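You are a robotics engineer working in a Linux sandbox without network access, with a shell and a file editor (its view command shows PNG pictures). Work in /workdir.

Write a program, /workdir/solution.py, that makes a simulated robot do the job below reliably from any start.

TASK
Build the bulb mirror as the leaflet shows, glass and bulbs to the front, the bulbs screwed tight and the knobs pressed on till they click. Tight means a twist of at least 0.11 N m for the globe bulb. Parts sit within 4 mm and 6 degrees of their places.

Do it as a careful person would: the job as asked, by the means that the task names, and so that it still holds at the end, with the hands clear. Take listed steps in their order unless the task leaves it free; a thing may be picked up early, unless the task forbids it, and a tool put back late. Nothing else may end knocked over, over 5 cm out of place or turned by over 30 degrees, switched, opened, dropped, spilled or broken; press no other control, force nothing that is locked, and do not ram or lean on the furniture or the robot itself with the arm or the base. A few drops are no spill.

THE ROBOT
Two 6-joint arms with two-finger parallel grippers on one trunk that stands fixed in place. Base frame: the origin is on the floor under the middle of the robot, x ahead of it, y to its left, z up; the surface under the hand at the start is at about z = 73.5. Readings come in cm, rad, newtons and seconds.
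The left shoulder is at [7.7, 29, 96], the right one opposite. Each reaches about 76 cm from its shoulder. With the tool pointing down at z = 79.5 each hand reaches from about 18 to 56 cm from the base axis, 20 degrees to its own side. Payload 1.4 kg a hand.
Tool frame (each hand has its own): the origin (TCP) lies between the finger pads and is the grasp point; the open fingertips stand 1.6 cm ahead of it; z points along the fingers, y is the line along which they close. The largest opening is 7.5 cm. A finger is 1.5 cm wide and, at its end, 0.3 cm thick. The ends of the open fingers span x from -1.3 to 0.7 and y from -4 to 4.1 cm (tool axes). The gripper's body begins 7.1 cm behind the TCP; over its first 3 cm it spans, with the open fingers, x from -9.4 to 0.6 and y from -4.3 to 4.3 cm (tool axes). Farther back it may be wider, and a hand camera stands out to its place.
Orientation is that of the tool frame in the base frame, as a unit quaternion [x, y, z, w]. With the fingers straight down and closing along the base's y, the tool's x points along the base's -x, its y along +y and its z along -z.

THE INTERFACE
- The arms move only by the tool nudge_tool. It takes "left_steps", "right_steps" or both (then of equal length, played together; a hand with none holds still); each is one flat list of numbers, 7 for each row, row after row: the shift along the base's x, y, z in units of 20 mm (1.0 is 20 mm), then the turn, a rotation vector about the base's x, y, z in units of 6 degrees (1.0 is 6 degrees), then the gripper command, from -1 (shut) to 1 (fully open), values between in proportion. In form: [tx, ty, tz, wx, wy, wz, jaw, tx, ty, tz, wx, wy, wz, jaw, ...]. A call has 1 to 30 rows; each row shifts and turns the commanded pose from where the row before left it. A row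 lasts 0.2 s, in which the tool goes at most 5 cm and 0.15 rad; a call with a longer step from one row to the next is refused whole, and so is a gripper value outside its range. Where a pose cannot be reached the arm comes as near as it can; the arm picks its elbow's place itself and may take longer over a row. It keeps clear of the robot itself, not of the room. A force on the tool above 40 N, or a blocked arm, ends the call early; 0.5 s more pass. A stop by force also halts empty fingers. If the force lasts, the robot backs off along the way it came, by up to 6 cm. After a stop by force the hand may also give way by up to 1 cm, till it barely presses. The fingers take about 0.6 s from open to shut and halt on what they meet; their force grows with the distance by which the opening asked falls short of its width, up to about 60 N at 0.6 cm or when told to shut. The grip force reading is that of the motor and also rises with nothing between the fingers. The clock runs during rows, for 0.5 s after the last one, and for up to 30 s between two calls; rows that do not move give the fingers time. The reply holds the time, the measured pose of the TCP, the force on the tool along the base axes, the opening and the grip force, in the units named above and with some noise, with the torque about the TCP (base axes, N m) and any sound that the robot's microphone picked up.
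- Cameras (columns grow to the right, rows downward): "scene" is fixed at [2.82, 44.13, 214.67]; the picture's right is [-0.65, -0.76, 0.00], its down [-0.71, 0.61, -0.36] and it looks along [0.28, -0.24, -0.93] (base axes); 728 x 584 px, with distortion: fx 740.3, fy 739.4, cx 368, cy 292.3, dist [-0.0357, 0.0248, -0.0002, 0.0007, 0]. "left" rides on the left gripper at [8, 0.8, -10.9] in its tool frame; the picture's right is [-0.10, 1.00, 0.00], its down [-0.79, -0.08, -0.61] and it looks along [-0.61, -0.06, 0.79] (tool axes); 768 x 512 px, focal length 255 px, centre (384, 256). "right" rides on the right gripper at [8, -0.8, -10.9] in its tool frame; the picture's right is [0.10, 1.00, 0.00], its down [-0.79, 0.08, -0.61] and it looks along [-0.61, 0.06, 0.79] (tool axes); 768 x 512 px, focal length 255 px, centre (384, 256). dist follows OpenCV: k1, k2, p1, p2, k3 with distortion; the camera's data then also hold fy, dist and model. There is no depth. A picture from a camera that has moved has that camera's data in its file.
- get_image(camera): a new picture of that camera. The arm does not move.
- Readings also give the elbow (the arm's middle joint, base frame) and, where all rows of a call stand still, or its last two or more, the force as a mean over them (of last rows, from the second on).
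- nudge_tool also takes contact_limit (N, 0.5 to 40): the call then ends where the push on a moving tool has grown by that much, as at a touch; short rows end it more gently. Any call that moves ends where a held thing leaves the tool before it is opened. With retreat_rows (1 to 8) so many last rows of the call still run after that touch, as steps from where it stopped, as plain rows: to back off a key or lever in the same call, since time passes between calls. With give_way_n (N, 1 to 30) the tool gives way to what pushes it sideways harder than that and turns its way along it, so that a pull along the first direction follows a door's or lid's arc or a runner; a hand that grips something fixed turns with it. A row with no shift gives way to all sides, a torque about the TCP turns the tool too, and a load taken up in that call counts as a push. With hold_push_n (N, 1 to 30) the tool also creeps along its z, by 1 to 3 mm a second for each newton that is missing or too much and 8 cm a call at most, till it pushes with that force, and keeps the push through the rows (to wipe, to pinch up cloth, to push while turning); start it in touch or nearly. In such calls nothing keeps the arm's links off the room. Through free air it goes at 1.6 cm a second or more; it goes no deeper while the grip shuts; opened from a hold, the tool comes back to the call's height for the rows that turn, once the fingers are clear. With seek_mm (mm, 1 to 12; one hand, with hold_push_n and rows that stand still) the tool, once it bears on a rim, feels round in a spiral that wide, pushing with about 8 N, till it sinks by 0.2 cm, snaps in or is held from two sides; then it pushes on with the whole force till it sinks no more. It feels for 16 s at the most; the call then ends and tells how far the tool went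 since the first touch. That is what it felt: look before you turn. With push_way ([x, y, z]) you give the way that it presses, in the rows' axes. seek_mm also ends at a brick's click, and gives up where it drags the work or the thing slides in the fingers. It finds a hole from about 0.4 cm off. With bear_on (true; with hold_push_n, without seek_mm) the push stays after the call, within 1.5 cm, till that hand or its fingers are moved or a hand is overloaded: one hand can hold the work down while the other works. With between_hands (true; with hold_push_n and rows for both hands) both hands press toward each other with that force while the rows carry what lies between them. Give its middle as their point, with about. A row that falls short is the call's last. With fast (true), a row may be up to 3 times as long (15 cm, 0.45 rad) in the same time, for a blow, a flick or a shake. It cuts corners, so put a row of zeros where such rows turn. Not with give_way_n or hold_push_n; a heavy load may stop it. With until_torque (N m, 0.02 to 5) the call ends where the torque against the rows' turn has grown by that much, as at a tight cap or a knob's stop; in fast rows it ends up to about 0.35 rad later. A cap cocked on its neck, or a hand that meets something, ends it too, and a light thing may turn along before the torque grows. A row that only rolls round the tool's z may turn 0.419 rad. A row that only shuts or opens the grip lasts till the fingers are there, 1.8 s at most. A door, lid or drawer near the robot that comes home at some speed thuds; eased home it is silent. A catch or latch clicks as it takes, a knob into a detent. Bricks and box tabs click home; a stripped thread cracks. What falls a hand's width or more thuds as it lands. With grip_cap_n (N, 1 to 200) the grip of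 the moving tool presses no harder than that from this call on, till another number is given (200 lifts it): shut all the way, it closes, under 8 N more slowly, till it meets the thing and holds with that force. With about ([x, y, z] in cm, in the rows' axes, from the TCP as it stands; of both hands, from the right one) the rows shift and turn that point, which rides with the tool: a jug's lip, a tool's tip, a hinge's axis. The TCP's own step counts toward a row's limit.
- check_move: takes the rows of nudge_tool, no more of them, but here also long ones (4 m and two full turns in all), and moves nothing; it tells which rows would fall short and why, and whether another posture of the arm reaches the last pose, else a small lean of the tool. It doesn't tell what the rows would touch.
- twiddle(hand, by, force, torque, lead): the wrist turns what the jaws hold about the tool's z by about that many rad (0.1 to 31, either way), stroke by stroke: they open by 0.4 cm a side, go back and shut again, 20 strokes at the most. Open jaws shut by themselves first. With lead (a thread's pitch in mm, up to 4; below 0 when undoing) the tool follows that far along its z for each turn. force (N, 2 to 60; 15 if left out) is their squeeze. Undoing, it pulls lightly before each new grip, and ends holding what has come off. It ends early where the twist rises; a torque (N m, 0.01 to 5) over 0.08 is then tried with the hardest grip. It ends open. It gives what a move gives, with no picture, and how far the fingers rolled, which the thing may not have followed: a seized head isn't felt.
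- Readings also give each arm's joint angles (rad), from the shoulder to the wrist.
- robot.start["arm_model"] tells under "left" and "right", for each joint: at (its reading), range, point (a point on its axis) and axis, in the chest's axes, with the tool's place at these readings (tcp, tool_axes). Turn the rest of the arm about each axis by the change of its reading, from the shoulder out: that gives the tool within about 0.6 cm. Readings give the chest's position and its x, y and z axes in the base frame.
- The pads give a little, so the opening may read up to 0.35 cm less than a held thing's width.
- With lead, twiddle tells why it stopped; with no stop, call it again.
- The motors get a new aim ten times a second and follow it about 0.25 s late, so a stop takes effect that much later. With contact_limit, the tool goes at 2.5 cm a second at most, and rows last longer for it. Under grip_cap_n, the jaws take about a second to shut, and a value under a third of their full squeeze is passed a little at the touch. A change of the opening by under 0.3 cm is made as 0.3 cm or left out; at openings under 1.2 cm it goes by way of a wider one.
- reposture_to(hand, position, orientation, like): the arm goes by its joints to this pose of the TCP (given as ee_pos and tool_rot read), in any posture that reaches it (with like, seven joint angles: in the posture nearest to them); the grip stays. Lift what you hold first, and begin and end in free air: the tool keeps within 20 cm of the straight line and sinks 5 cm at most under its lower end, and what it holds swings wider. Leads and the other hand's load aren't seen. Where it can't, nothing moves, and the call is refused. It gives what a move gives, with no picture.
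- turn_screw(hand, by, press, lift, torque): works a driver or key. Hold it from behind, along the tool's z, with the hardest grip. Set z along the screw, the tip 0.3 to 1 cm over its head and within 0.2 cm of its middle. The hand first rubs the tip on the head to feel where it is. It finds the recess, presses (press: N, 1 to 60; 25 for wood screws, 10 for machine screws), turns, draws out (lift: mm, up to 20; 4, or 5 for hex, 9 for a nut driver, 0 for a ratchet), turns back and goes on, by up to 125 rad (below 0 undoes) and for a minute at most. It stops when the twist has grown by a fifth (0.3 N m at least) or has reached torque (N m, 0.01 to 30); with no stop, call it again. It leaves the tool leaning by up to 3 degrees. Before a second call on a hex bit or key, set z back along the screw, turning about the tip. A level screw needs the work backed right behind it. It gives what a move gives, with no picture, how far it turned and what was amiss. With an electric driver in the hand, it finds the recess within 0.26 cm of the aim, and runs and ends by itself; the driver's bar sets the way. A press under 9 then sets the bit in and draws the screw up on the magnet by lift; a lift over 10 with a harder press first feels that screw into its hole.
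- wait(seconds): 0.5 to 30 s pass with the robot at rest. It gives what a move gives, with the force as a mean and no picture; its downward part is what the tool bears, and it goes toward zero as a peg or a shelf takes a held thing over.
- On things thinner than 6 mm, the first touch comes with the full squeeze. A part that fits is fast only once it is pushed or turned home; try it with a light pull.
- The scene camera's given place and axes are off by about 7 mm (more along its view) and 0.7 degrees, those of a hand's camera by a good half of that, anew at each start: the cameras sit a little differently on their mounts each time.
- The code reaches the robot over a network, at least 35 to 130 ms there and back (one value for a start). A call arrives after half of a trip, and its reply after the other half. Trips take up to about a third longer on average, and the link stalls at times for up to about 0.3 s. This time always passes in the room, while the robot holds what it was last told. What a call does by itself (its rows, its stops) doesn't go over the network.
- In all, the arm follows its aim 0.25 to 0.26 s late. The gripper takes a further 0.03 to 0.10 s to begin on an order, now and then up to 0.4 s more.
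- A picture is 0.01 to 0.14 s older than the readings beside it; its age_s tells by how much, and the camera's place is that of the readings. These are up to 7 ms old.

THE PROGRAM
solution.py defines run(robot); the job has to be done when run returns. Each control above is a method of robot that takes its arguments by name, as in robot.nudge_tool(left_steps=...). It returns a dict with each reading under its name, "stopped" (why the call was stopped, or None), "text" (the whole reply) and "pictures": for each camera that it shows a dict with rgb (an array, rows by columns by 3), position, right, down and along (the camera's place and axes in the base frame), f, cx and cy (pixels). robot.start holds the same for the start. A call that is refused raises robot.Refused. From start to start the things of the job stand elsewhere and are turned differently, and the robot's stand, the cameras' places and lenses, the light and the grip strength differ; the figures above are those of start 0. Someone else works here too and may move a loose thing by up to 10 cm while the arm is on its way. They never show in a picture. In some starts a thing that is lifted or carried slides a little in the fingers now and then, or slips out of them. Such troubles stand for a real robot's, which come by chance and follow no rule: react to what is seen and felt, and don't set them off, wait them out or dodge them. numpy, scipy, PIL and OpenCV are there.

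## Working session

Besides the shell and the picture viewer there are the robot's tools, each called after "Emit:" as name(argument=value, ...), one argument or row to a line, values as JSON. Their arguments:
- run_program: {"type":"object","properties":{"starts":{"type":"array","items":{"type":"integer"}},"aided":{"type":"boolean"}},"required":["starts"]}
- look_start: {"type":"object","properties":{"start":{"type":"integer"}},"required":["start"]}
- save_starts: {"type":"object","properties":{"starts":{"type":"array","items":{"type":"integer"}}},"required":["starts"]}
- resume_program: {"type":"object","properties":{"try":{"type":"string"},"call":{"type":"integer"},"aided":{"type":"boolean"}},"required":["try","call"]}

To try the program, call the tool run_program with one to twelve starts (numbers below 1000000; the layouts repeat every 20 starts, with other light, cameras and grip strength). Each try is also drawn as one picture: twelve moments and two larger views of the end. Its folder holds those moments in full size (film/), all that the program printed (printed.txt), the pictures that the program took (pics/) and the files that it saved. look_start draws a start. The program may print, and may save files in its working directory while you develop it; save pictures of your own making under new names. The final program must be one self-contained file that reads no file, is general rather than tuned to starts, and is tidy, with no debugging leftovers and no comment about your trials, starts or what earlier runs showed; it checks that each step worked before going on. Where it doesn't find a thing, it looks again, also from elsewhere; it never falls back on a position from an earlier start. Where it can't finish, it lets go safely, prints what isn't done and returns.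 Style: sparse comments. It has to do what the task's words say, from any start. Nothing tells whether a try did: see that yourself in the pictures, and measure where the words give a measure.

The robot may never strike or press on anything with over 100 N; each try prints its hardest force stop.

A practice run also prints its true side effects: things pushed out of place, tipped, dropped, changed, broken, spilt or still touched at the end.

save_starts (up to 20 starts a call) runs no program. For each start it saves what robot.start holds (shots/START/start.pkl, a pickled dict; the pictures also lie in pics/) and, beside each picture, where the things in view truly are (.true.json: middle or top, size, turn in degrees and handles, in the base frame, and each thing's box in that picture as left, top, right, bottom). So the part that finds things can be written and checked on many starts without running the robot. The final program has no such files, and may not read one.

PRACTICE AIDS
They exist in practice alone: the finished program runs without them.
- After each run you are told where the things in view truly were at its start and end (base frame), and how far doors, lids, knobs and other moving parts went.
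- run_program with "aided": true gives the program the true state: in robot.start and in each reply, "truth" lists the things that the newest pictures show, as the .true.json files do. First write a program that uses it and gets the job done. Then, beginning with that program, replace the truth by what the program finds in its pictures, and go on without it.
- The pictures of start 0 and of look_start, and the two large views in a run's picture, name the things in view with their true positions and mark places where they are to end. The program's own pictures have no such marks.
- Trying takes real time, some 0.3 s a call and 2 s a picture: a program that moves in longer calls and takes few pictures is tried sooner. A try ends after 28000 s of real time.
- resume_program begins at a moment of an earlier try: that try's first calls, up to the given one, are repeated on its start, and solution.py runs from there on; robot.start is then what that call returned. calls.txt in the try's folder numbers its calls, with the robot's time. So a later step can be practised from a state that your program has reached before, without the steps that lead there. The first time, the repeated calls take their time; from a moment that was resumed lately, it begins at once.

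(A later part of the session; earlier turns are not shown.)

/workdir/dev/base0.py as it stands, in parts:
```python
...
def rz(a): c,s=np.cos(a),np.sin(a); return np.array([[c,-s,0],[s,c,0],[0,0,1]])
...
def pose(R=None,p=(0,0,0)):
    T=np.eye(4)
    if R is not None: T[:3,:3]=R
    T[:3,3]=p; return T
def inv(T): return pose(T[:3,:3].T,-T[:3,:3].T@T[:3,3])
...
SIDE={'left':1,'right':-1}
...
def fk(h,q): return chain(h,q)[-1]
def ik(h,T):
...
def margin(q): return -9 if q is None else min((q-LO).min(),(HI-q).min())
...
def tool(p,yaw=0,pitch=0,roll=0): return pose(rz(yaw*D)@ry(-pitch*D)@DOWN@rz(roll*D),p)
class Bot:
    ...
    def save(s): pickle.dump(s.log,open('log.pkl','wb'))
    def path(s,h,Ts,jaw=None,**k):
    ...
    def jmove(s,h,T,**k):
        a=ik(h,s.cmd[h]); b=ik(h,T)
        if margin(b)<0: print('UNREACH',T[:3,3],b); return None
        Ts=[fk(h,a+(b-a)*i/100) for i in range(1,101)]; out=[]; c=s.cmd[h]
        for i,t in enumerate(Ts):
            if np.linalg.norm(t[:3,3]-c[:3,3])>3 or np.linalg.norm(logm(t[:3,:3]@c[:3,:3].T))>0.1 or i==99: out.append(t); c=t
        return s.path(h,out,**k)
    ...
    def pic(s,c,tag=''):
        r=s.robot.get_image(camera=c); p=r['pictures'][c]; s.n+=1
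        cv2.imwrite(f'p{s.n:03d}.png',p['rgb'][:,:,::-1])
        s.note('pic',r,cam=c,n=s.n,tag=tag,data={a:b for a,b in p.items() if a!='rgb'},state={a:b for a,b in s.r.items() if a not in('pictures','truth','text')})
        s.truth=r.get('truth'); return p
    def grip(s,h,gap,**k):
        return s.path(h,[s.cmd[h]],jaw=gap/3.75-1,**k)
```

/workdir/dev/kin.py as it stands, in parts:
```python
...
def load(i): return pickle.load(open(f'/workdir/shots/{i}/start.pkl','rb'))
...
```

Emit:
run_program(
  starts=[0],
  aided=true,
)

```text
start 0: the program ran to its end; ended at 77 s after 61 calls; force stops 0; side effects: none; picture: runs/003_start0/film.png
truly, at the start (base frame, cm): mirror base middle [46.1, 18.8, 75.5], turned -171.0 degrees; mirror post middle [47.1, 51.2, 76.0], turned -91.0 degrees; mirror post middle [49.9, 42.7, 76.0], turned -91.0 degrees; mirror top rail middle [49.5, 58.3, 76.0], turned -1.0 degrees; gold finial middle [38.4, 33.4, 75.1], turned 14.0 degrees; gold finial middle [34.2, 40.7, 75.5], turned 17.0 degrees; mirror pane middle [57.4, -16.3, 82.1], turned -97.0 degrees; globe bulb middle [41.4, -7.0, 77.3], turned -97.0 degrees; globe bulb middle [40.5, -14.4, 77.3], turned -97.0 degrees; globe bulb middle [39.7, -21.7, 77.3], turned -97.0 degrees; globe bulb middle [48.8, -7.9, 77.3], turned -97.0 degrees; globe bulb middle [48.0, -15.2, 77.3], turned -97.0 degrees; globe bulb middle [47.1, -22.6, 77.3], turned -97.0 degrees; control knob middle [34.5, -9.6, 74.8], turned -97.0 degrees; control knob middle [33.6, -17.6, 74.8], turned -97.0 degrees; folded shorts middle [44.4, -69.5, 75.9], turned -89.0 degrees
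truly, at the end (base frame, cm): mirror base middle [46.1, 18.8, 75.5], turned -171.0 degrees; mirror post middle [47.1, 51.2, 76.0], turned -91.0 degrees; mirror post middle [49.9, 42.7, 76.0], turned -91.0 degrees; mirror top rail middle [49.5, 58.3, 76.0], turned -1.0 degrees; gold finial middle [38.4, 33.4, 75.1], turned 14.0 degrees; gold finial middle [34.2, 40.7, 75.5], turned 17.0 degrees; mirror pane middle [57.4, -16.3, 82.1], turned -97.0 degrees; globe bulb middle [41.4, -7.0, 77.3], turned -97.0 degrees; globe bulb middle [40.5, -14.4, 77.3], turned -97.0 degrees; globe bulb middle [39.7, -21.7, 77.3], turned -97.0 degrees; globe bulb middle [48.8, -7.9, 77.3], turned -97.0 degrees; globe bulb middle [48.0, -15.2, 77.3], turned -97.0 degrees; globe bulb middle [47.1, -22.6, 77.3], turned -97.0 degrees; control knob middle [34.5, -9.6, 74.8], turned -97.0 degrees; control knob middle [33.6, -17.6, 74.8], turned -97.0 degrees; frame parts tray middle [47.1, 50.7, 74.3], turned -91.0 degrees
[47.76, 49.96, 83.92] e [-0.24 -0.04 -0.08] [-0.081  0.405 -1.135] F [0.1, 0.3, -0.3] [0.02, 0.01, -0.01] gap 7.51 0.0
 left 30.5 [47.54, 39.68, 83.59] e [-0.46 -0.32 -0.41] [-1.355  1.249 -1.014] F [1.7, 0.7, -0.3] [-0.04, 0.02, -0.02] gap 7.51 0.0
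 left 36.2 [52.17, 50.36, 84.26] e [0.17 0.36 0.26] [ 0.872 -0.18   1.451] F [-3.4, -1.5, -0.2] [0.01, -0.05, 0.05] gap 7.51 0.1
UNREACH [40. 50. 84.] None
 left 39.4 [47.41, 48.07, 87.39] e [-0.59  0.07 -0.61] [ 0.307  1.823 -0.741] F [2.0, 1.3, -1.0] [0.03, 0.04, 0.0] gap 7.51 0.1
 left 41.3 [40.5, 45.11, 98.15] e [0.5  0.11 0.15] [-0.372 -1.478  0.313] F [-1.7, -0.5, -0.1] [0.01, -0.04, 0.02] gap 7.51 0.0
 right 43.8 [40.21, -20.09, 96.92] e [ 0.21 -0.09 -0.08] [ 0.229 -0.344  0.688] F [-2.0, -0.7, -1.1] [0.04, -0.04, 0.04] gap 7.51 0.0
 right 45.2 [41.84, -16.17, 88.25] e [-0.16 -0.17  0.25] [-0.     0.573  0.344] F [-0.4, 0.1, -0.4] [0.0, 0.01, 0.01] gap 7.51 0.0
 right 46.2 [37.79, -14.05, 85.83] e [-0.21 -0.05 -0.17] [-0.458  1.375  0.573] F [1.9, 0.9, 0.9] [-0.01, 0.05, -0.01] gap 7.51 0.2
 right 48.1 [43.68, -13.96, 87.74] e [-0.32  0.04 -0.26] [ 0.17   1.038 -0.192] F [1.8, 0.7, -0.4] [-0.01, 0.03, 0.01] gap 7.51 0.0
 right 49.9 [45.98, -14.18, 95.56] e [-0.02 -0.18 -0.44] [-0.203  0.818 -1.295] F [2.1, 0.6, -0.8] [-0.03, 0.02, -0.01] gap 7.51 0.0
 right 52.3 [44.23, -9.73, 90.0] e [ 0.23  0.27 -0.  ] [ 0.997 -0.86  -1.254] F [-1.3, -1.9, -0.3] [0.03, -0.01, -0.02] gap 7.51 0.1
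 right 57.1 [44.11, -15.89, 89.83] e [ 0.11  0.11 -0.17] [ 0.24  -0.271  1.079] F [1.4, 0.7, -0.4] [0.0, -0.03, 0.01] gap 7.51 0.0
 right 59.9 [41.79, -15.87, 95.86] e [-0.21  0.13 -0.14] [ 0.385  1.    -0.863] F [2.4, 0.2, -0.1] [0.02, 0.01, 0.01] gap 7.51 0.1
 right 62.1 [44.15, 4.9, 95.39] e [ 0.15 -0.1   0.39] [ 0.426 -0.702 -1.084] F [-3.6, -1.4, -0.7] [-0.03, -0.04, 0.0] gap 7.51 0.1
 right 63.8 [45.72, 11.43, 89.33] e [-0.28 -0.57 -0.67] [-1.565  1.423 -0.695] F [2.6, 2.0, 0.5] [-0.01, 0.02, -0.01] gap 7.51 0.1
 right 65.0 [45.57, 11.36, 84.77] e [-0.43 -0.64 -1.23] [-2.313  1.896 -0.338] F [0.7, 1.1, -1.5] [-0.06, 0.01, 0.01] gap 7.51 0.1
 right 67.6 [44.36, 5.13, 91.81] e [ 0.36  0.13 -0.19] [-0.249 -1.866  0.616] F [1.1, 1.7, -0.5] [0.04, 0.01, 0.01] gap 7.51 0.0
 right 72.3 [43.8, 4.96, 91.5] e [-0.2  -0.04 -0.5 ] [ 0.514  1.62  -0.816] F [1.5, 1.6, -0.7] [-0.01, 0.01, -0.01] gap 7.51 0.0
 right 76.9 [36.1, -9.87, 97.98] e [ 0.1   0.13 -0.02] [ 0.688 -0.688  1.26 ] F [-1.7, -0.6, -0.2] [0.01, 0.0, 0.03] gap 7.51 0.1
```

```bash
cd /workdir; ls runs/003_start0 | tr '\n' ' '; cat > dev/mont.py <<'EOF'
import sys,cv2,numpy as np
# mont.py out cols scale crop(x0,y0,x1,y1 or -) rot files...
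cols=int(sys.argv[1]); sc=float(sys.argv[2]); crop=sys.argv[3]
ims=[]
for f in sys.argv[4:]:
    im=cv2.imread(f)
    if crop!='-':
        x0,y0,x1,y1=map(int,crop.split(',')); im=im[y0:y1,x0:x1]
    im=cv2.resize(im,None,fx=sc,fy=sc,interpolation=cv2.INTER_CUBIC if sc>1 else cv2.INTER_AREA)
    cv2.putText(im,f.split('/')[-1][:-4],(4,14),0,0.5,(0,0,255),1); ims.append(im)
H=max(i.shape[0] for i in ims); W=max(i.shape[1] for i in ims)
ims=[cv2.copyMakeBorder(i,0,H-i.shape[0],0,W-i.shape[1],0) for i in ims]
while len(ims)%cols: ims.append(ims[0]*0)
cv2.imwrite('/workdir/v/a.png',np.vstack([np.hstack(ims[k:k+cols]) for k in range(0,len(ims),cols)]))
EOF
python3 dev/mont.py 3 1 100,0,668,340 runs/003_start0/p00{2,3,4,5,6,7}.png runs/003_start0/p0{10,11,12,13,14,15}.png
```

```text
calls.txt film film.png log.pkl p001.png p002.png p003.png p004.png p005.png p006.png p007.png p008.png p009.png p010.png p011.png p012.png p013.png p014.png p015.png p016.png p017.png p018.png p019.png p020.png p021.png p022.png p023.png p024.png p025.png p026.png p027.png p028.png p029.png p030.png p031.png pics printed.txt solution.py 
```

View /workdir/v/a.png

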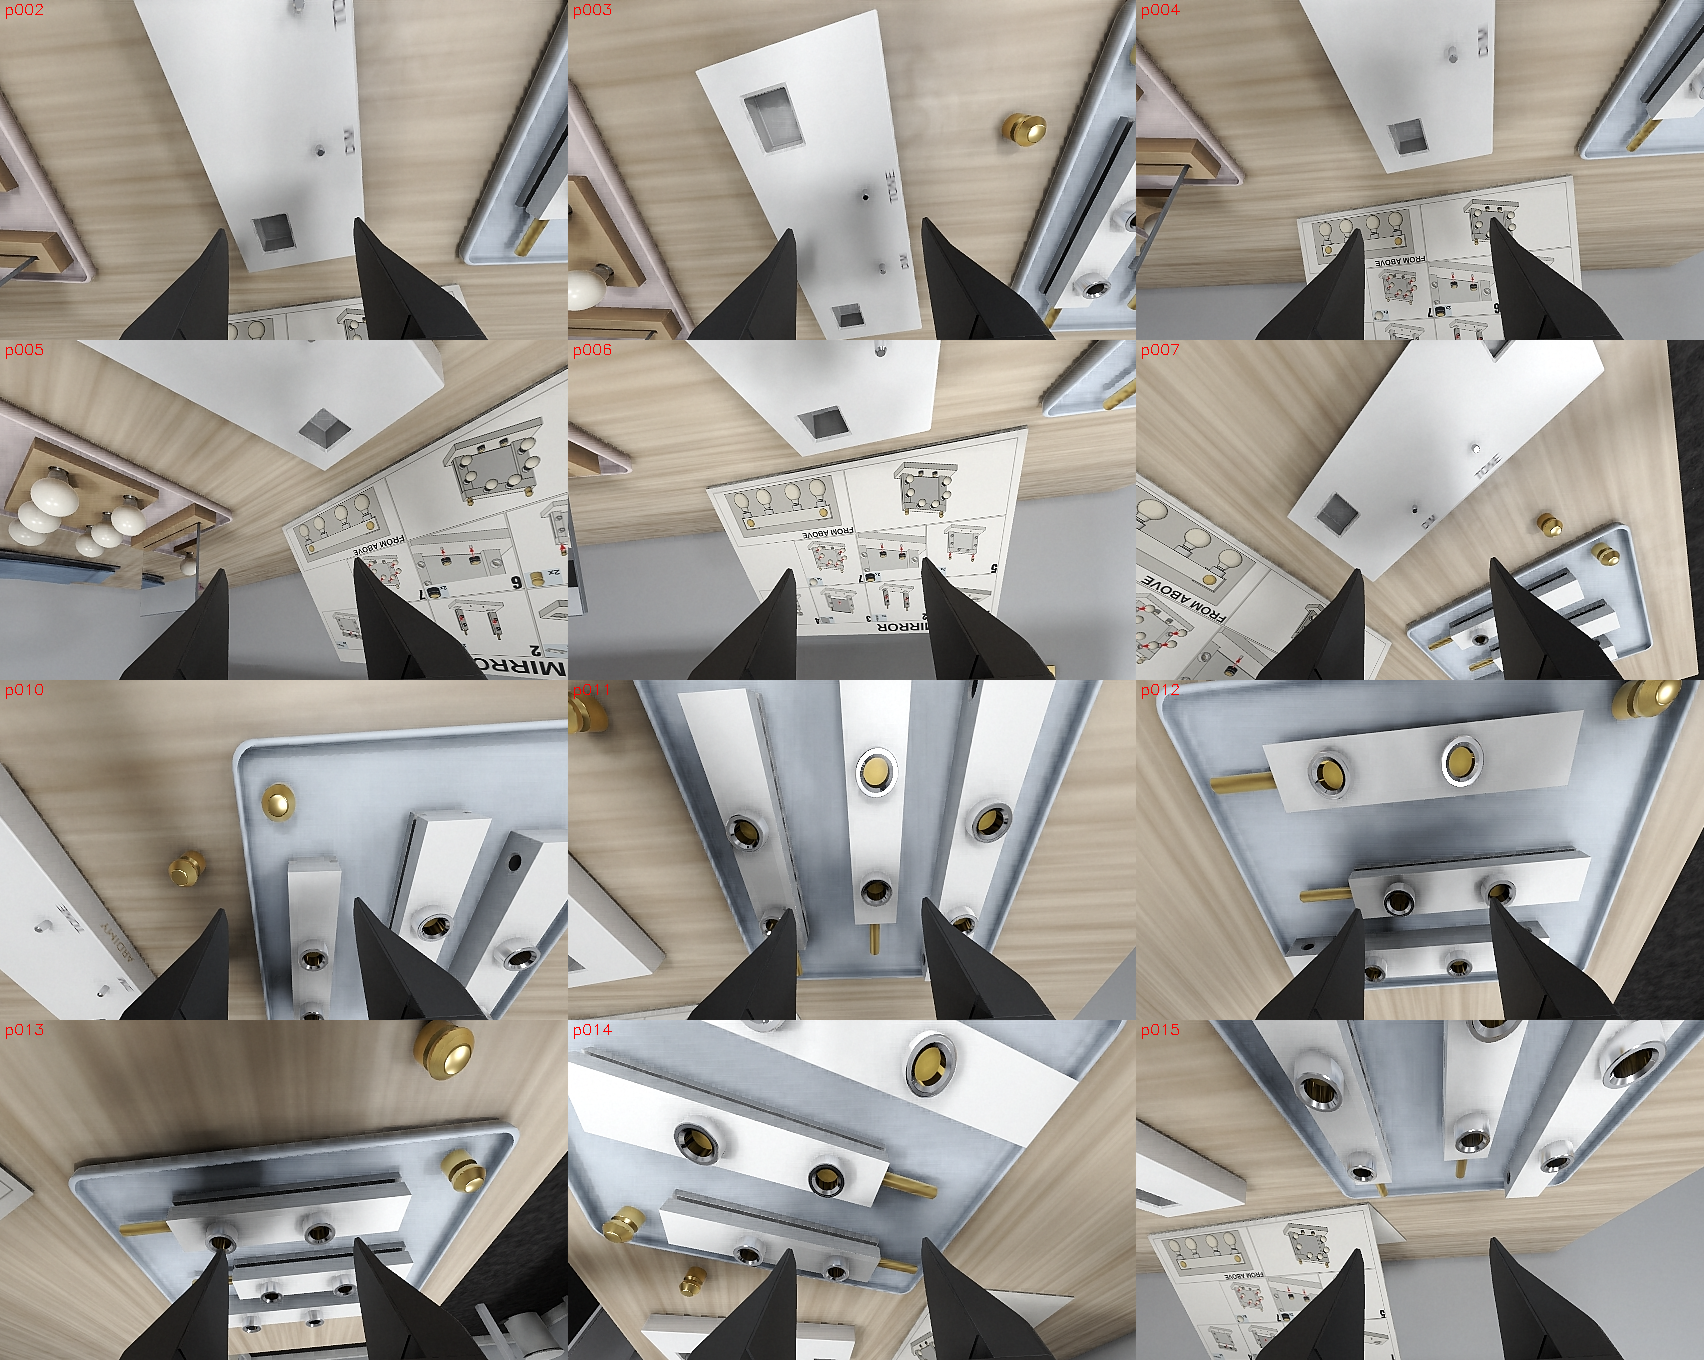

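```bash
cd /workdir; python3 dev/mont.py 3 1 100,0,668,340 runs/003_start0/p0{17,18,19,20,21,22,23,24,26,27,28,29}.png
```

```text
(no output)
```

View /workdir/v/a.png

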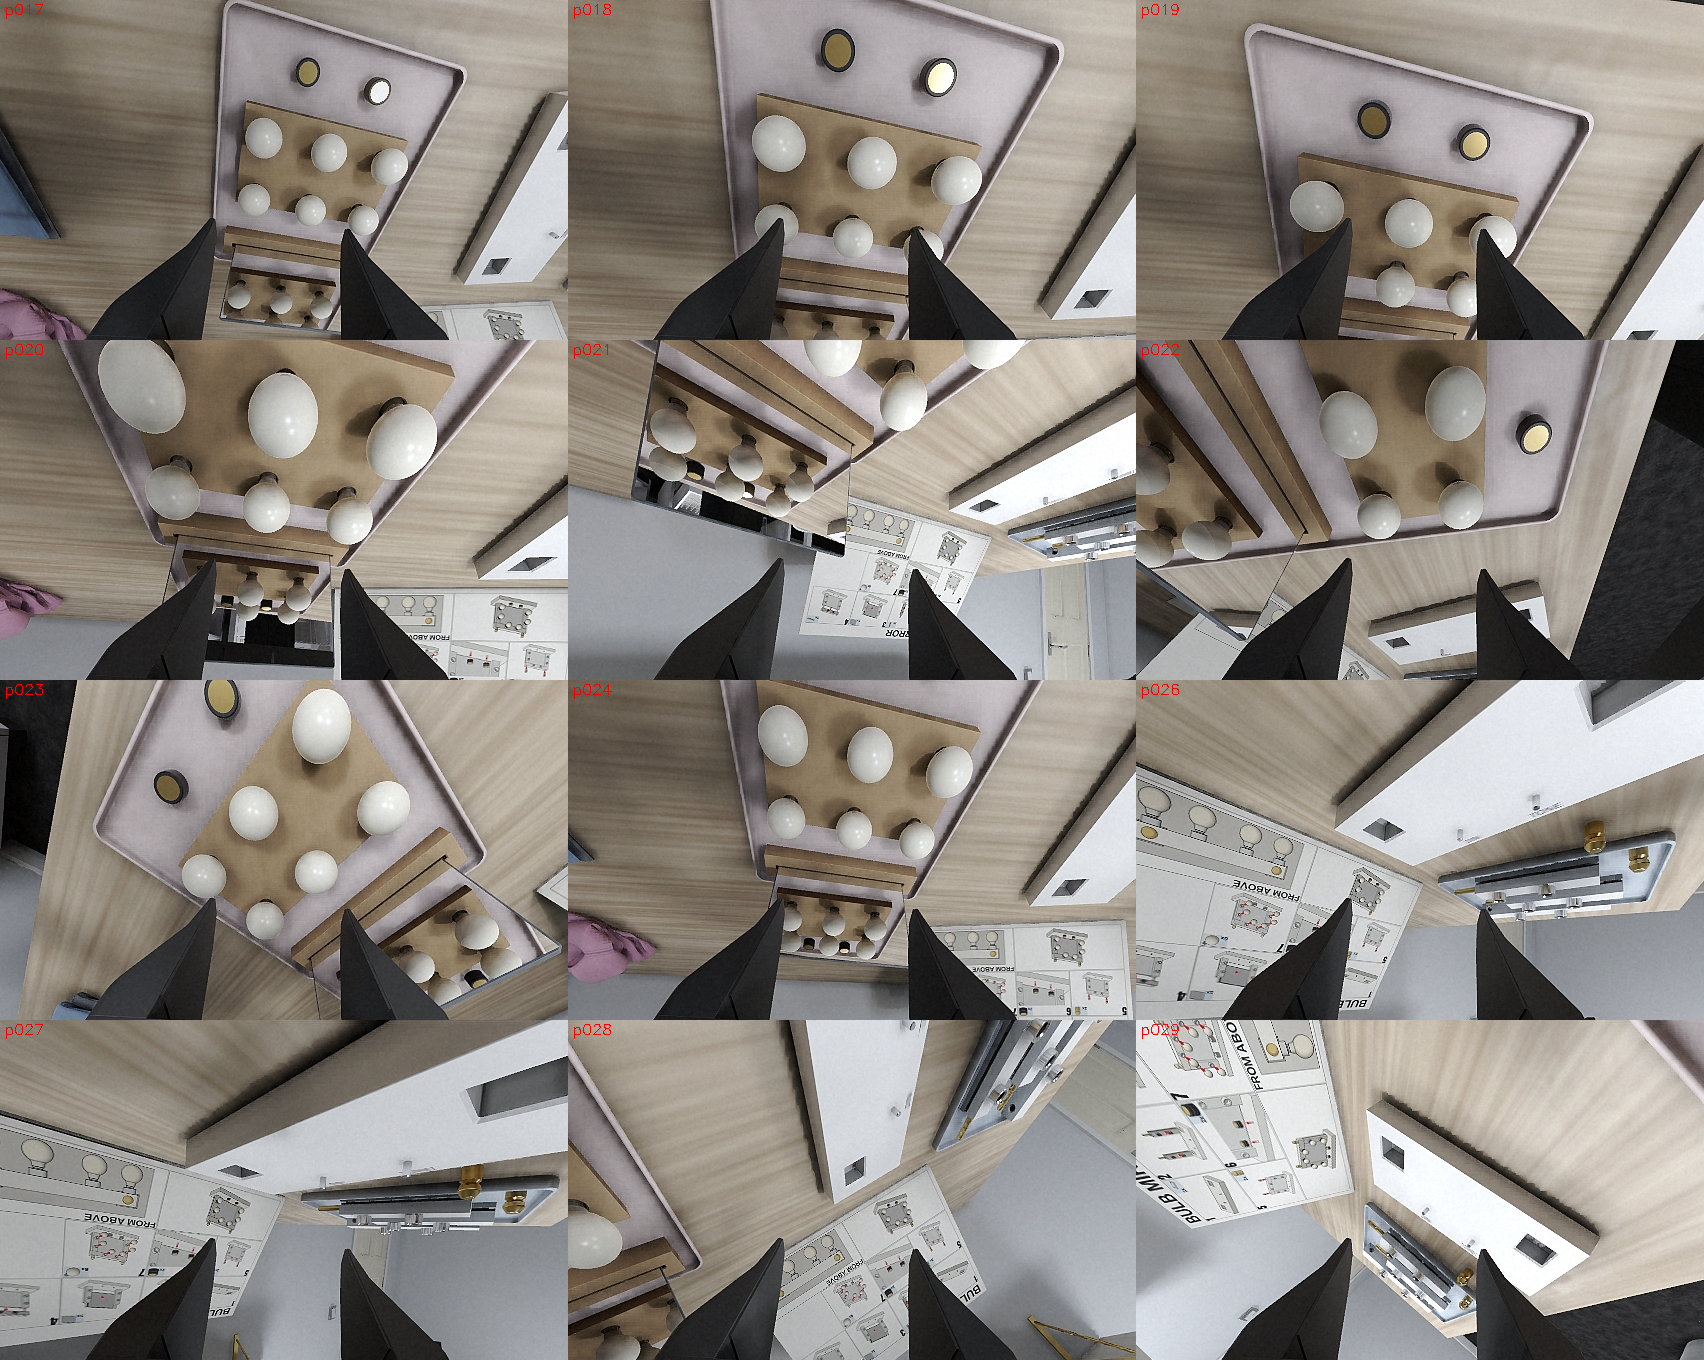

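```bash
cd /workdir; cat > dev/ov0.py <<'EOF'
import sys; sys.path.insert(0,'/workdir/dev')
from base0 import *
run=sys.argv[1]
log=pickle.load(open(run+'/log.pkl','rb'))
tr={}
for e in log:
    for t in e['r'].get('truth') or []: tr[(t['name'],tuple(t['centre']))]=t
for t in tr.values():
    if 'tray' in t['name']: print(t)
for e in log:
    if e['kind']!='pic': continue
    d=e['data']; im=cv2.imread(f"{run}/p{e['n']:03d}.png")
    Rc=np.array([d['right'],d['down'],d['along']]); pc=d['position']
    def pr(P):
        X=(P-pc)@Rc.T; return X[:,:2]/np.maximum(X[:,2:],1e-3)*d['f']+(d['cx'],d['cy']),X[:,2]>1
    for t in tr.values():
        s=np.array(t['size'])/2; c=np.array(t['centre']); R=rz(t['yaw']*D)
        if 'base' in t['name']: s[2]=1.5; c[2]=75
        for ax in range(3):
            for a in(-1,1):
                for b in(-1,1):
                    P=np.zeros((60,3)); P[:,ax]=np.linspace(-1,1,60); P[:,(ax+1)%3]=a; P[:,(ax+2)%3]=b
                    uv,ok=pr((P*s)@R.T+c)
                    for u in uv[ok]:
                        if abs(u).max()<2000: cv2.circle(im,(int(u[0]),int(u[1])),0,(0,0,255),1)
    cv2.imwrite(f"/workdir/v/o{e['n']:03d}.png",im)
EOF
python3 dev/ov0.py runs/003_start0; python3 dev/mont.py 3 1 100,0,668,340 v/o0{01,03,05,07,11,12,17,23,29}.png
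```

```text
{'name': 'frame parts tray', 'centre': [47.1, 50.7, 74.3], 'size': [26.0, 32.0, 1.6], 'yaw': -91.0, 'tilt': 0, 'foot_top_z': [73.5, 75.1]}
{'name': 'bulb tray', 'centre': [46.0, -15.0, 74.8], 'size': [26.0, 32.0, 2.6], 'yaw': -97.0, 'tilt': 0, 'foot_top_z': [73.5, 76.1]}
```

View /workdir/v/a.png

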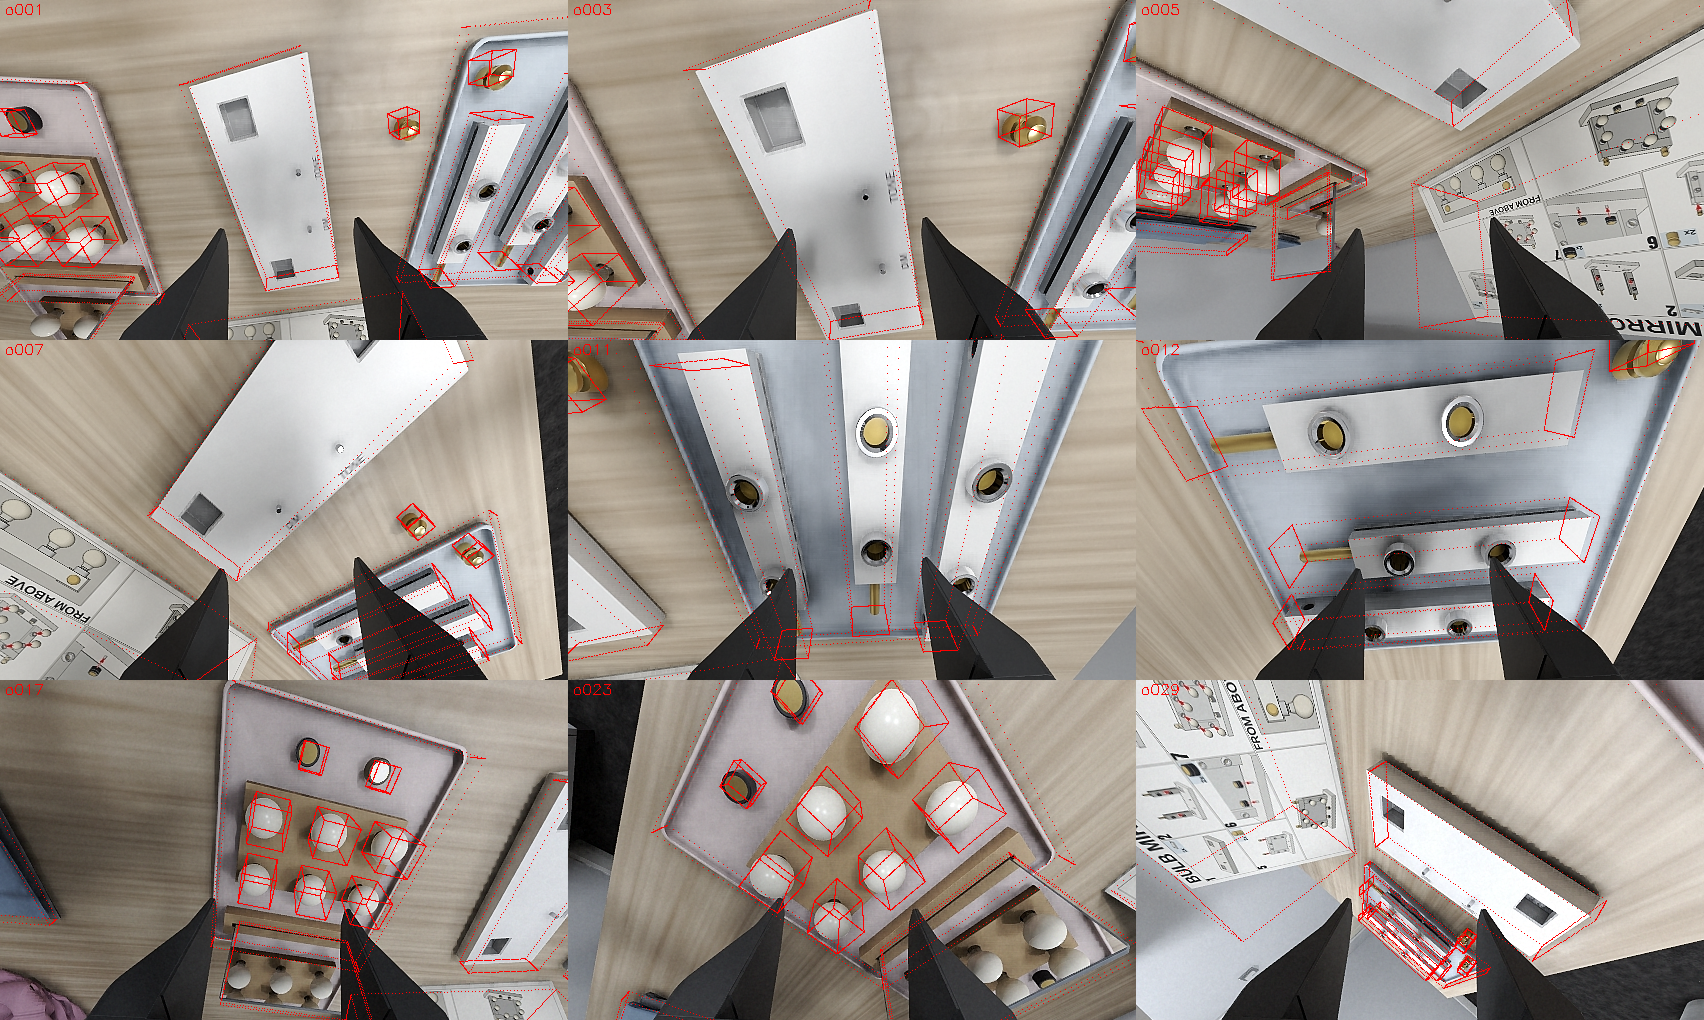

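```bash
cd /workdir; cat > dev/crops.py <<'EOF'
import sys,cv2,numpy as np
# crops.py cols outsize file:cx,cy,half ...
cols=int(sys.argv[1]); S=int(sys.argv[2]); ims=[]
for a in sys.argv[3:]:
    f,c=a.split(':'); x,y,h=map(int,c.split(',')); im=cv2.imread(f)
    im=cv2.copyMakeBorder(im,300,300,300,300,0)[y-h+300:y+h+300,x-h+300:x+h+300]
    im=cv2.resize(im,(S,S),interpolation=cv2.INTER_CUBIC); cv2.putText(im,f.split('/')[-1][:-4],(4,14),0,0.5,(0,0,255),1); ims.append(im)
while len(ims)%cols: ims.append(ims[0]*0)
cv2.imwrite('/workdir/v/a.png',np.vstack([np.hstack(ims[k:k+cols]) for k in range(0,len(ims),cols)]))
EOF
R=runs/003_start0; python3 dev/crops.py 4 400 $R/p003.png:305,120,45 $R/p011.png:408,92,35 $R/p014.png:462,45,45 $R/p015.png:285,65,40 $R/p013.png:545,35,45 $R/p013.png:565,150,35 $R/p013.png:260,195,50 $R/p010.png:515,135,50 $R/p010.png:610,145,50 $R/p006.png:412,15,20 $R/p020.png:367,160,40 $R/p022.png:497,92,30
```

```text
(no output)
```

View /workdir/v/a.png

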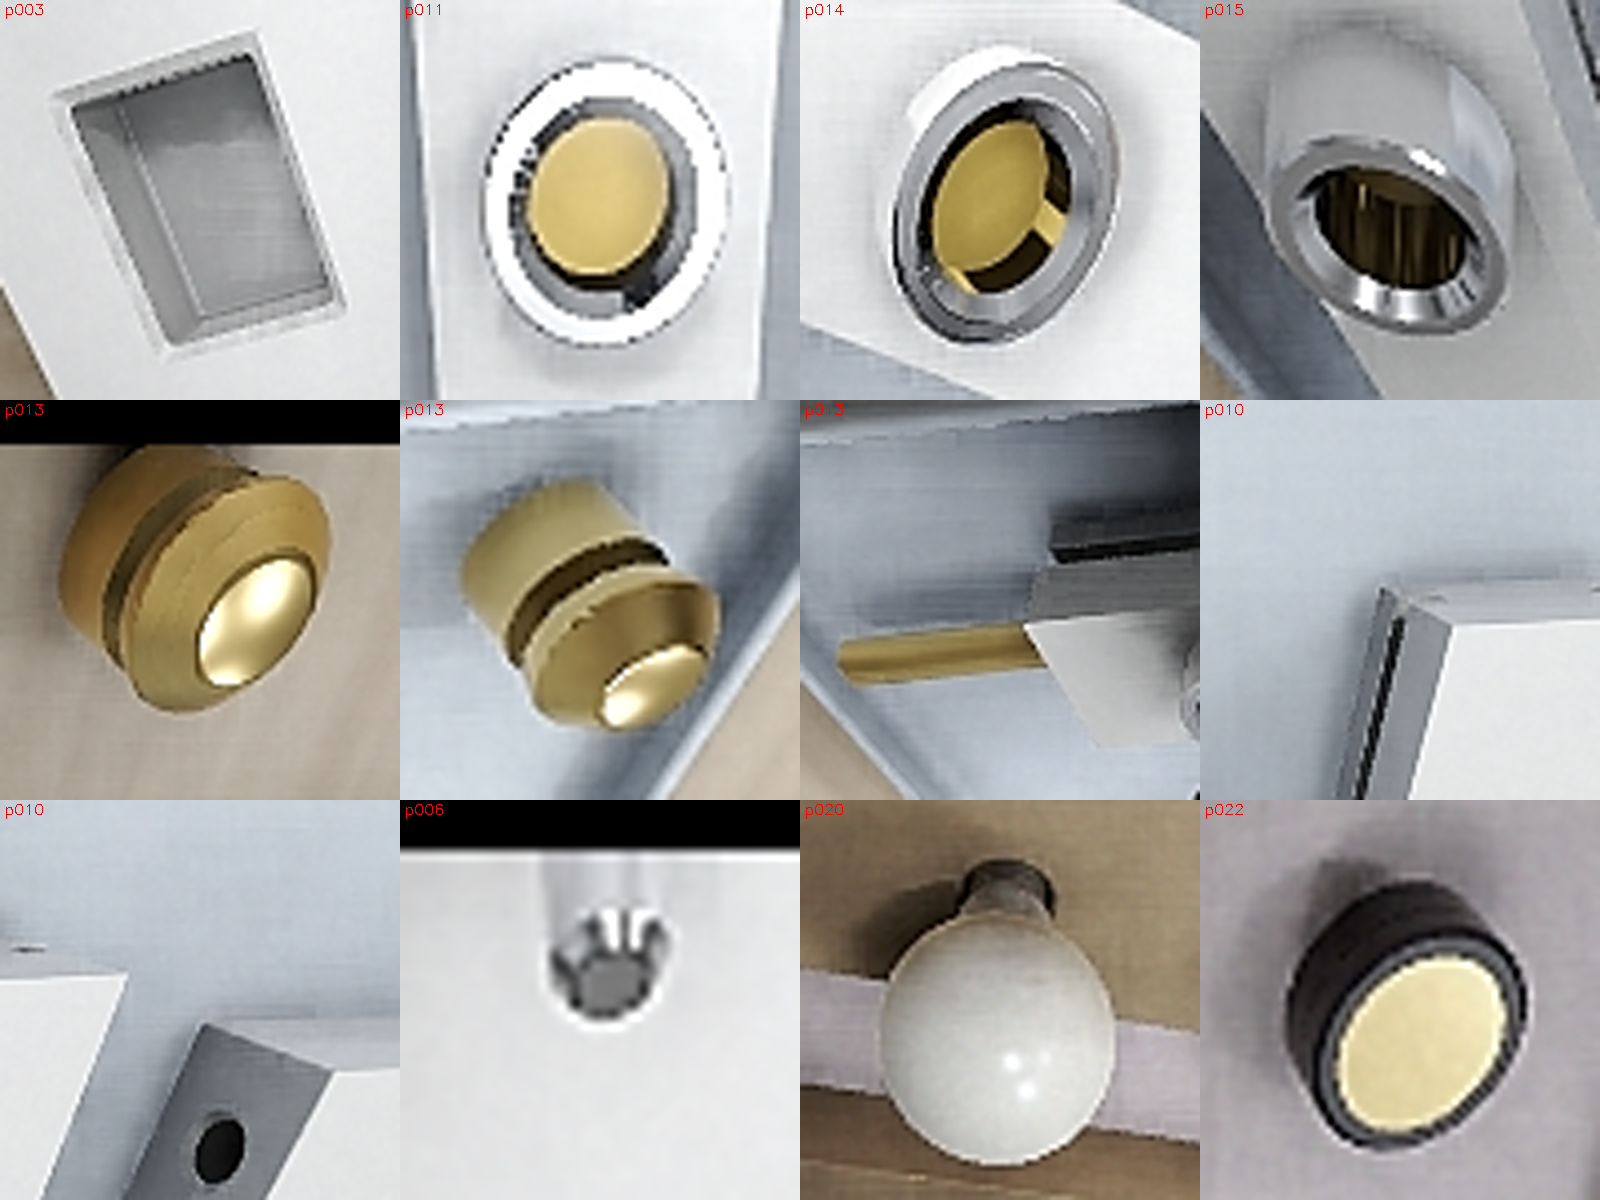

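```bash
cd /workdir; python3 - <<'EOF'
import cv2,numpy as np
out=[]
for c in ('left','right'):
    ims=np.array([cv2.imread(f'shots/{i}/pics/000_{c}.png') for i in range(20)])
    m=(ims.max(3)<60).mean(0)
    out.append(cv2.cvtColor((m*255).astype(np.uint8),cv2.COLOR_GRAY2BGR))
a=[cv2.resize(cv2.imread(f'shots/{i}/pics/000_left.png'),(384,256),interpolation=cv2.INTER_AREA) for i in range(1,17)]
cv2.imwrite('v/a.png',np.vstack([np.hstack(out)]+[np.hstack(a[k:k+4]) for k in range(0,16,4)]))
EOF
```

```text
(no output)
```

View /workdir/v/a.png

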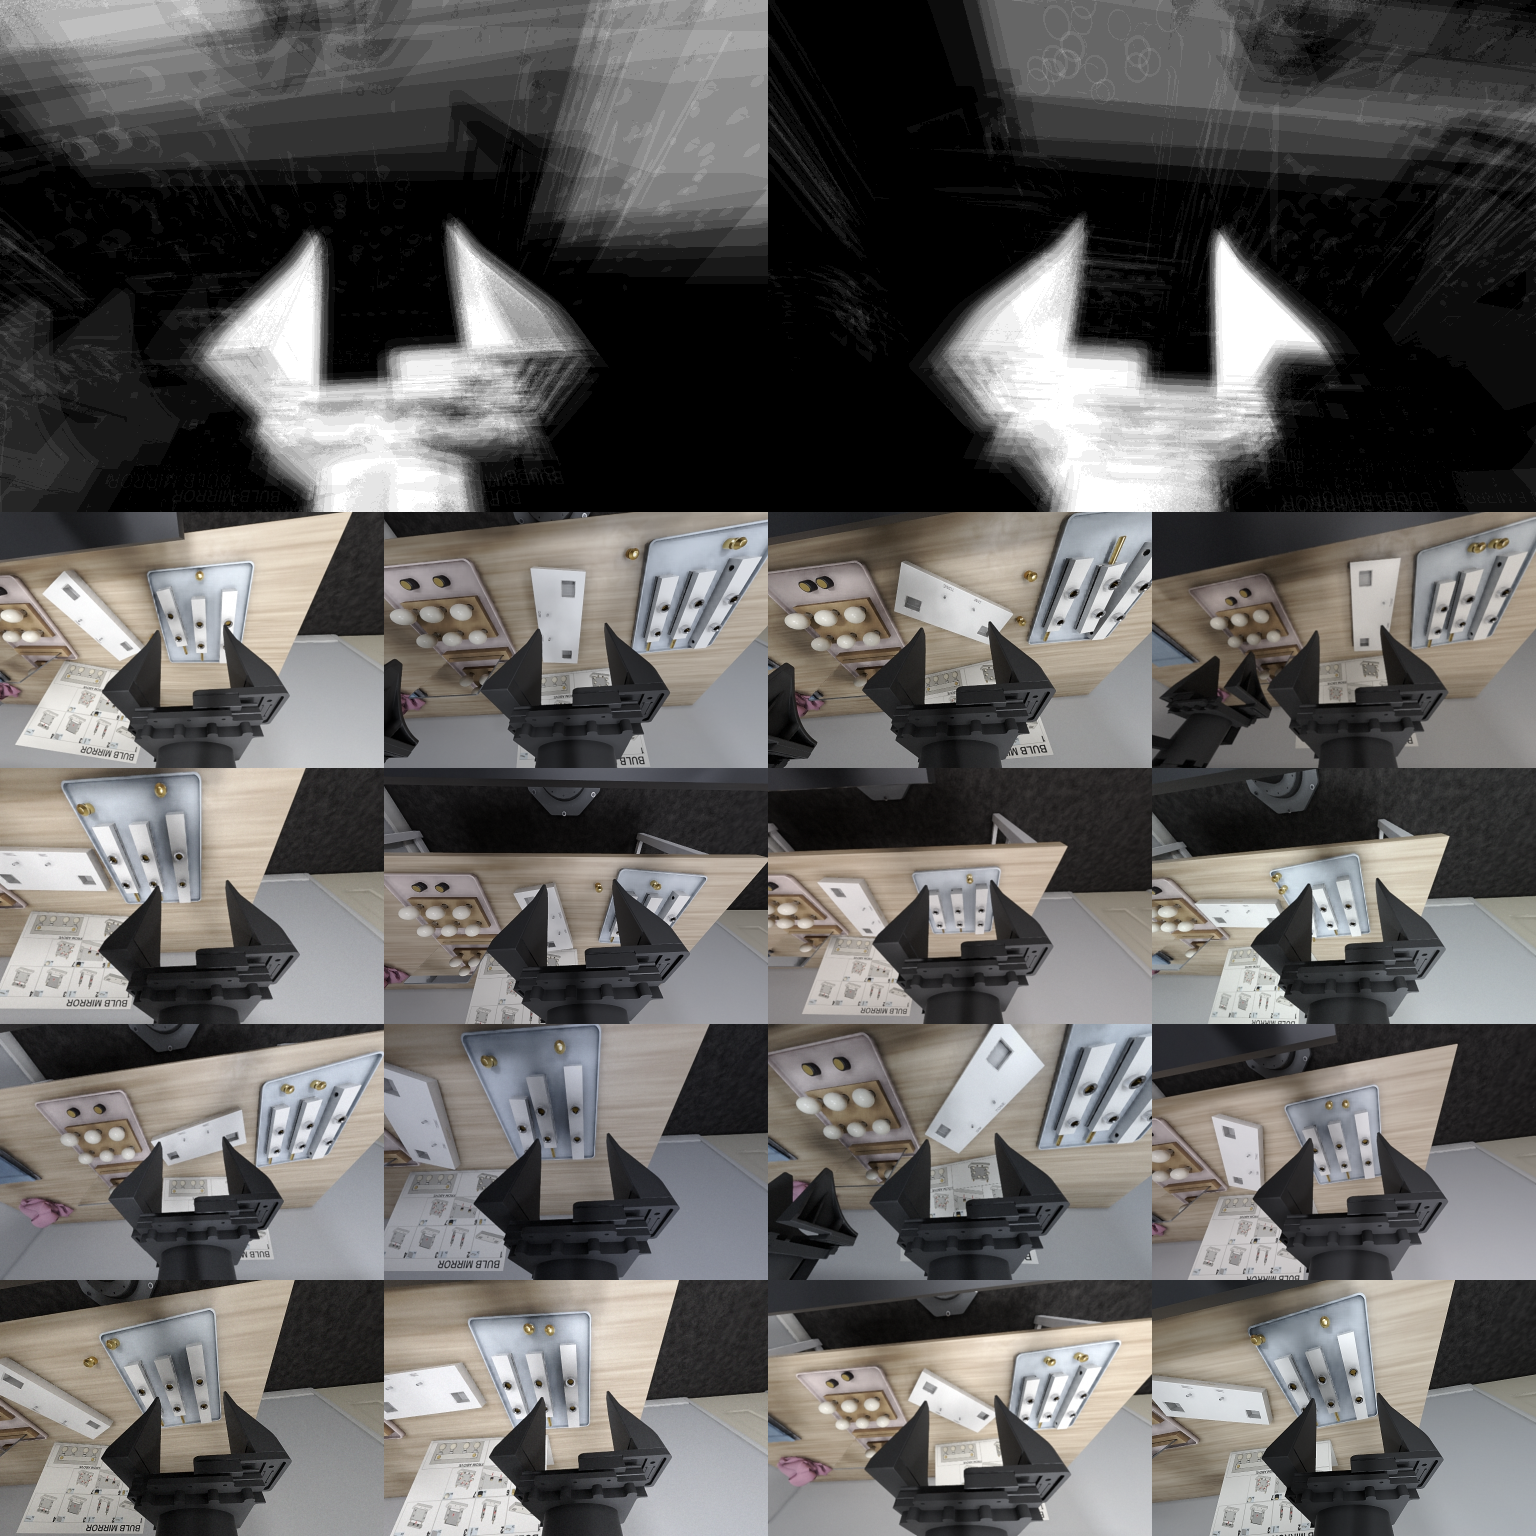

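```bash
cd /workdir; cat > dev/e2.py <<'EOF'
def run(robot):
    b=Bot(robot); rng=np.random.default_rng(int(abs(robot.start['left_ee_pos'][0])*100))
    tr=robot.start['truth']; bc=[t for t in tr if t['name']=='mirror base'][0]['centre']
    px=[t for t in tr if t['name']=='mirror pane'][0]['centre']
    park={'left':tool((30,45,100),0,10),'right':tool((30,-45,100),0,10)}
    for h in SIDE: b.jmove(h,park[h])
    HP=np.array([(0,4,2),(0,-4,2),(1,6,-6),(1,-6,-6),(-9,6,-6),(-9,-6,-6),(10,0,-11),(10,0,-14),(-4,0,-17)])
    def safe(h,q):
        T=fk(h,q); P=HP@T[:3,:3].T+T[:3,3]
        if P[:,2].min()<83 or P[:,0].max()>px[0]+8: return False
        if ((P[:,1]<px[1]+13)&(P[:,0]>px[0]-4)&(P[:,2]<94)).any(): return False
        if ((P[:,0]<20)&(P[:,2]<95)).any(): return False
        return SIDE[h]*P[:,1].min()>-20 and SIDE[h]*P[:,1].max()>-20
    for h in SIDE:
        b.jmove(h,tool((40,25*SIDE[h],105),0,75))
        for g in (7.5,5,2.5,0):
            b.grip(h,g); b.pic(h,'fing')
        b.grip(h,7.5)
        b.jmove(h,park[h])
        n=0
        while n<16:
            tg=np.array([bc[0],bc[1]+SIDE[h]*rng.uniform(0,18),76])+rng.normal(size=3)*(2,2,0)
            T=tool((0,0,0),rng.uniform(-90,90),rng.uniform(-10,70),rng.uniform(-70,70)*(n%2))
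            d=T[:3,:3]@(-0.35,0,0.94); T[:3,3]=tg-d*rng.uniform(18,34)-T[:3,:3]@(8,0,-10.9)
            q=ik(h,T)
            if margin(q)<0.08: continue
            a=ik(h,b.cmd[h])
            if not all(safe(h,a+(q-a)*t) for t in np.linspace(0.1,1,20)): continue
            b.jmove(h,T); b.pic(h,'cal'); n+=1
            if n%4==0:
                sg=rng.choice([-1,1],6)*0.03
                for k in(1,-1):
                    b.path(h,[fk(h,q+k*sg),fk(h,q+k*sg),T]); b.pic(h,'hys')
        b.jmove(h,park[h])
    b.save()
EOF
cat dev/base0.py dev/e2.py > solution.py;python3 - <<'EOF'
import sys; sys.path.insert(0,'dev')
from base0 import *
for i in (0,1,2,3):
  d=pickle.load(open(f'shots/{i}/start.pkl','rb'))
  for h in SIDE:
    p=d['pictures'][h]; T=fk(h,np.delete(d[h+'_joint angles'],2))
    M=inv(T)@pose(np.array([p['right'],p['down'],p['along']]).T,p['position']); print(i,h,M[:3,3],M[:3,:3].T.ravel(),p['f'])
EOF
```

```text
0 left [  8.025   0.81  -10.961] [-0.098  0.995  0.    -0.787 -0.077 -0.612 -0.609 -0.06   0.791] 254.8
0 right [  8.043  -0.767 -10.932] [ 0.095  0.995  0.    -0.787  0.076 -0.612 -0.61   0.058  0.791] 254.8
1 left [  8.014   0.786 -10.994] [-0.096  0.995 -0.001 -0.788 -0.076 -0.611 -0.608 -0.058  0.792] 254.8
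1 right [  7.932  -0.792 -10.936] [ 0.097  0.995 -0.002 -0.788  0.076 -0.612 -0.608  0.061  0.791] 254.8
2 left [  8.035   0.848 -11.017] [-0.099  0.995  0.    -0.786 -0.078 -0.613 -0.61  -0.061  0.79 ] 254.8
2 right [  8.094  -0.746 -10.939] [ 0.098  0.995  0.001 -0.786  0.078 -0.613 -0.61   0.06   0.79 ] 254.8
3 left [  8.002   0.805 -11.003] [-0.096  0.995 -0.    -0.787 -0.076 -0.612 -0.609 -0.059  0.791] 254.8
3 right [  8.013  -0.751 -10.949] [ 0.098  0.995  0.    -0.787  0.078 -0.613 -0.61   0.06   0.79 ] 254.8
```

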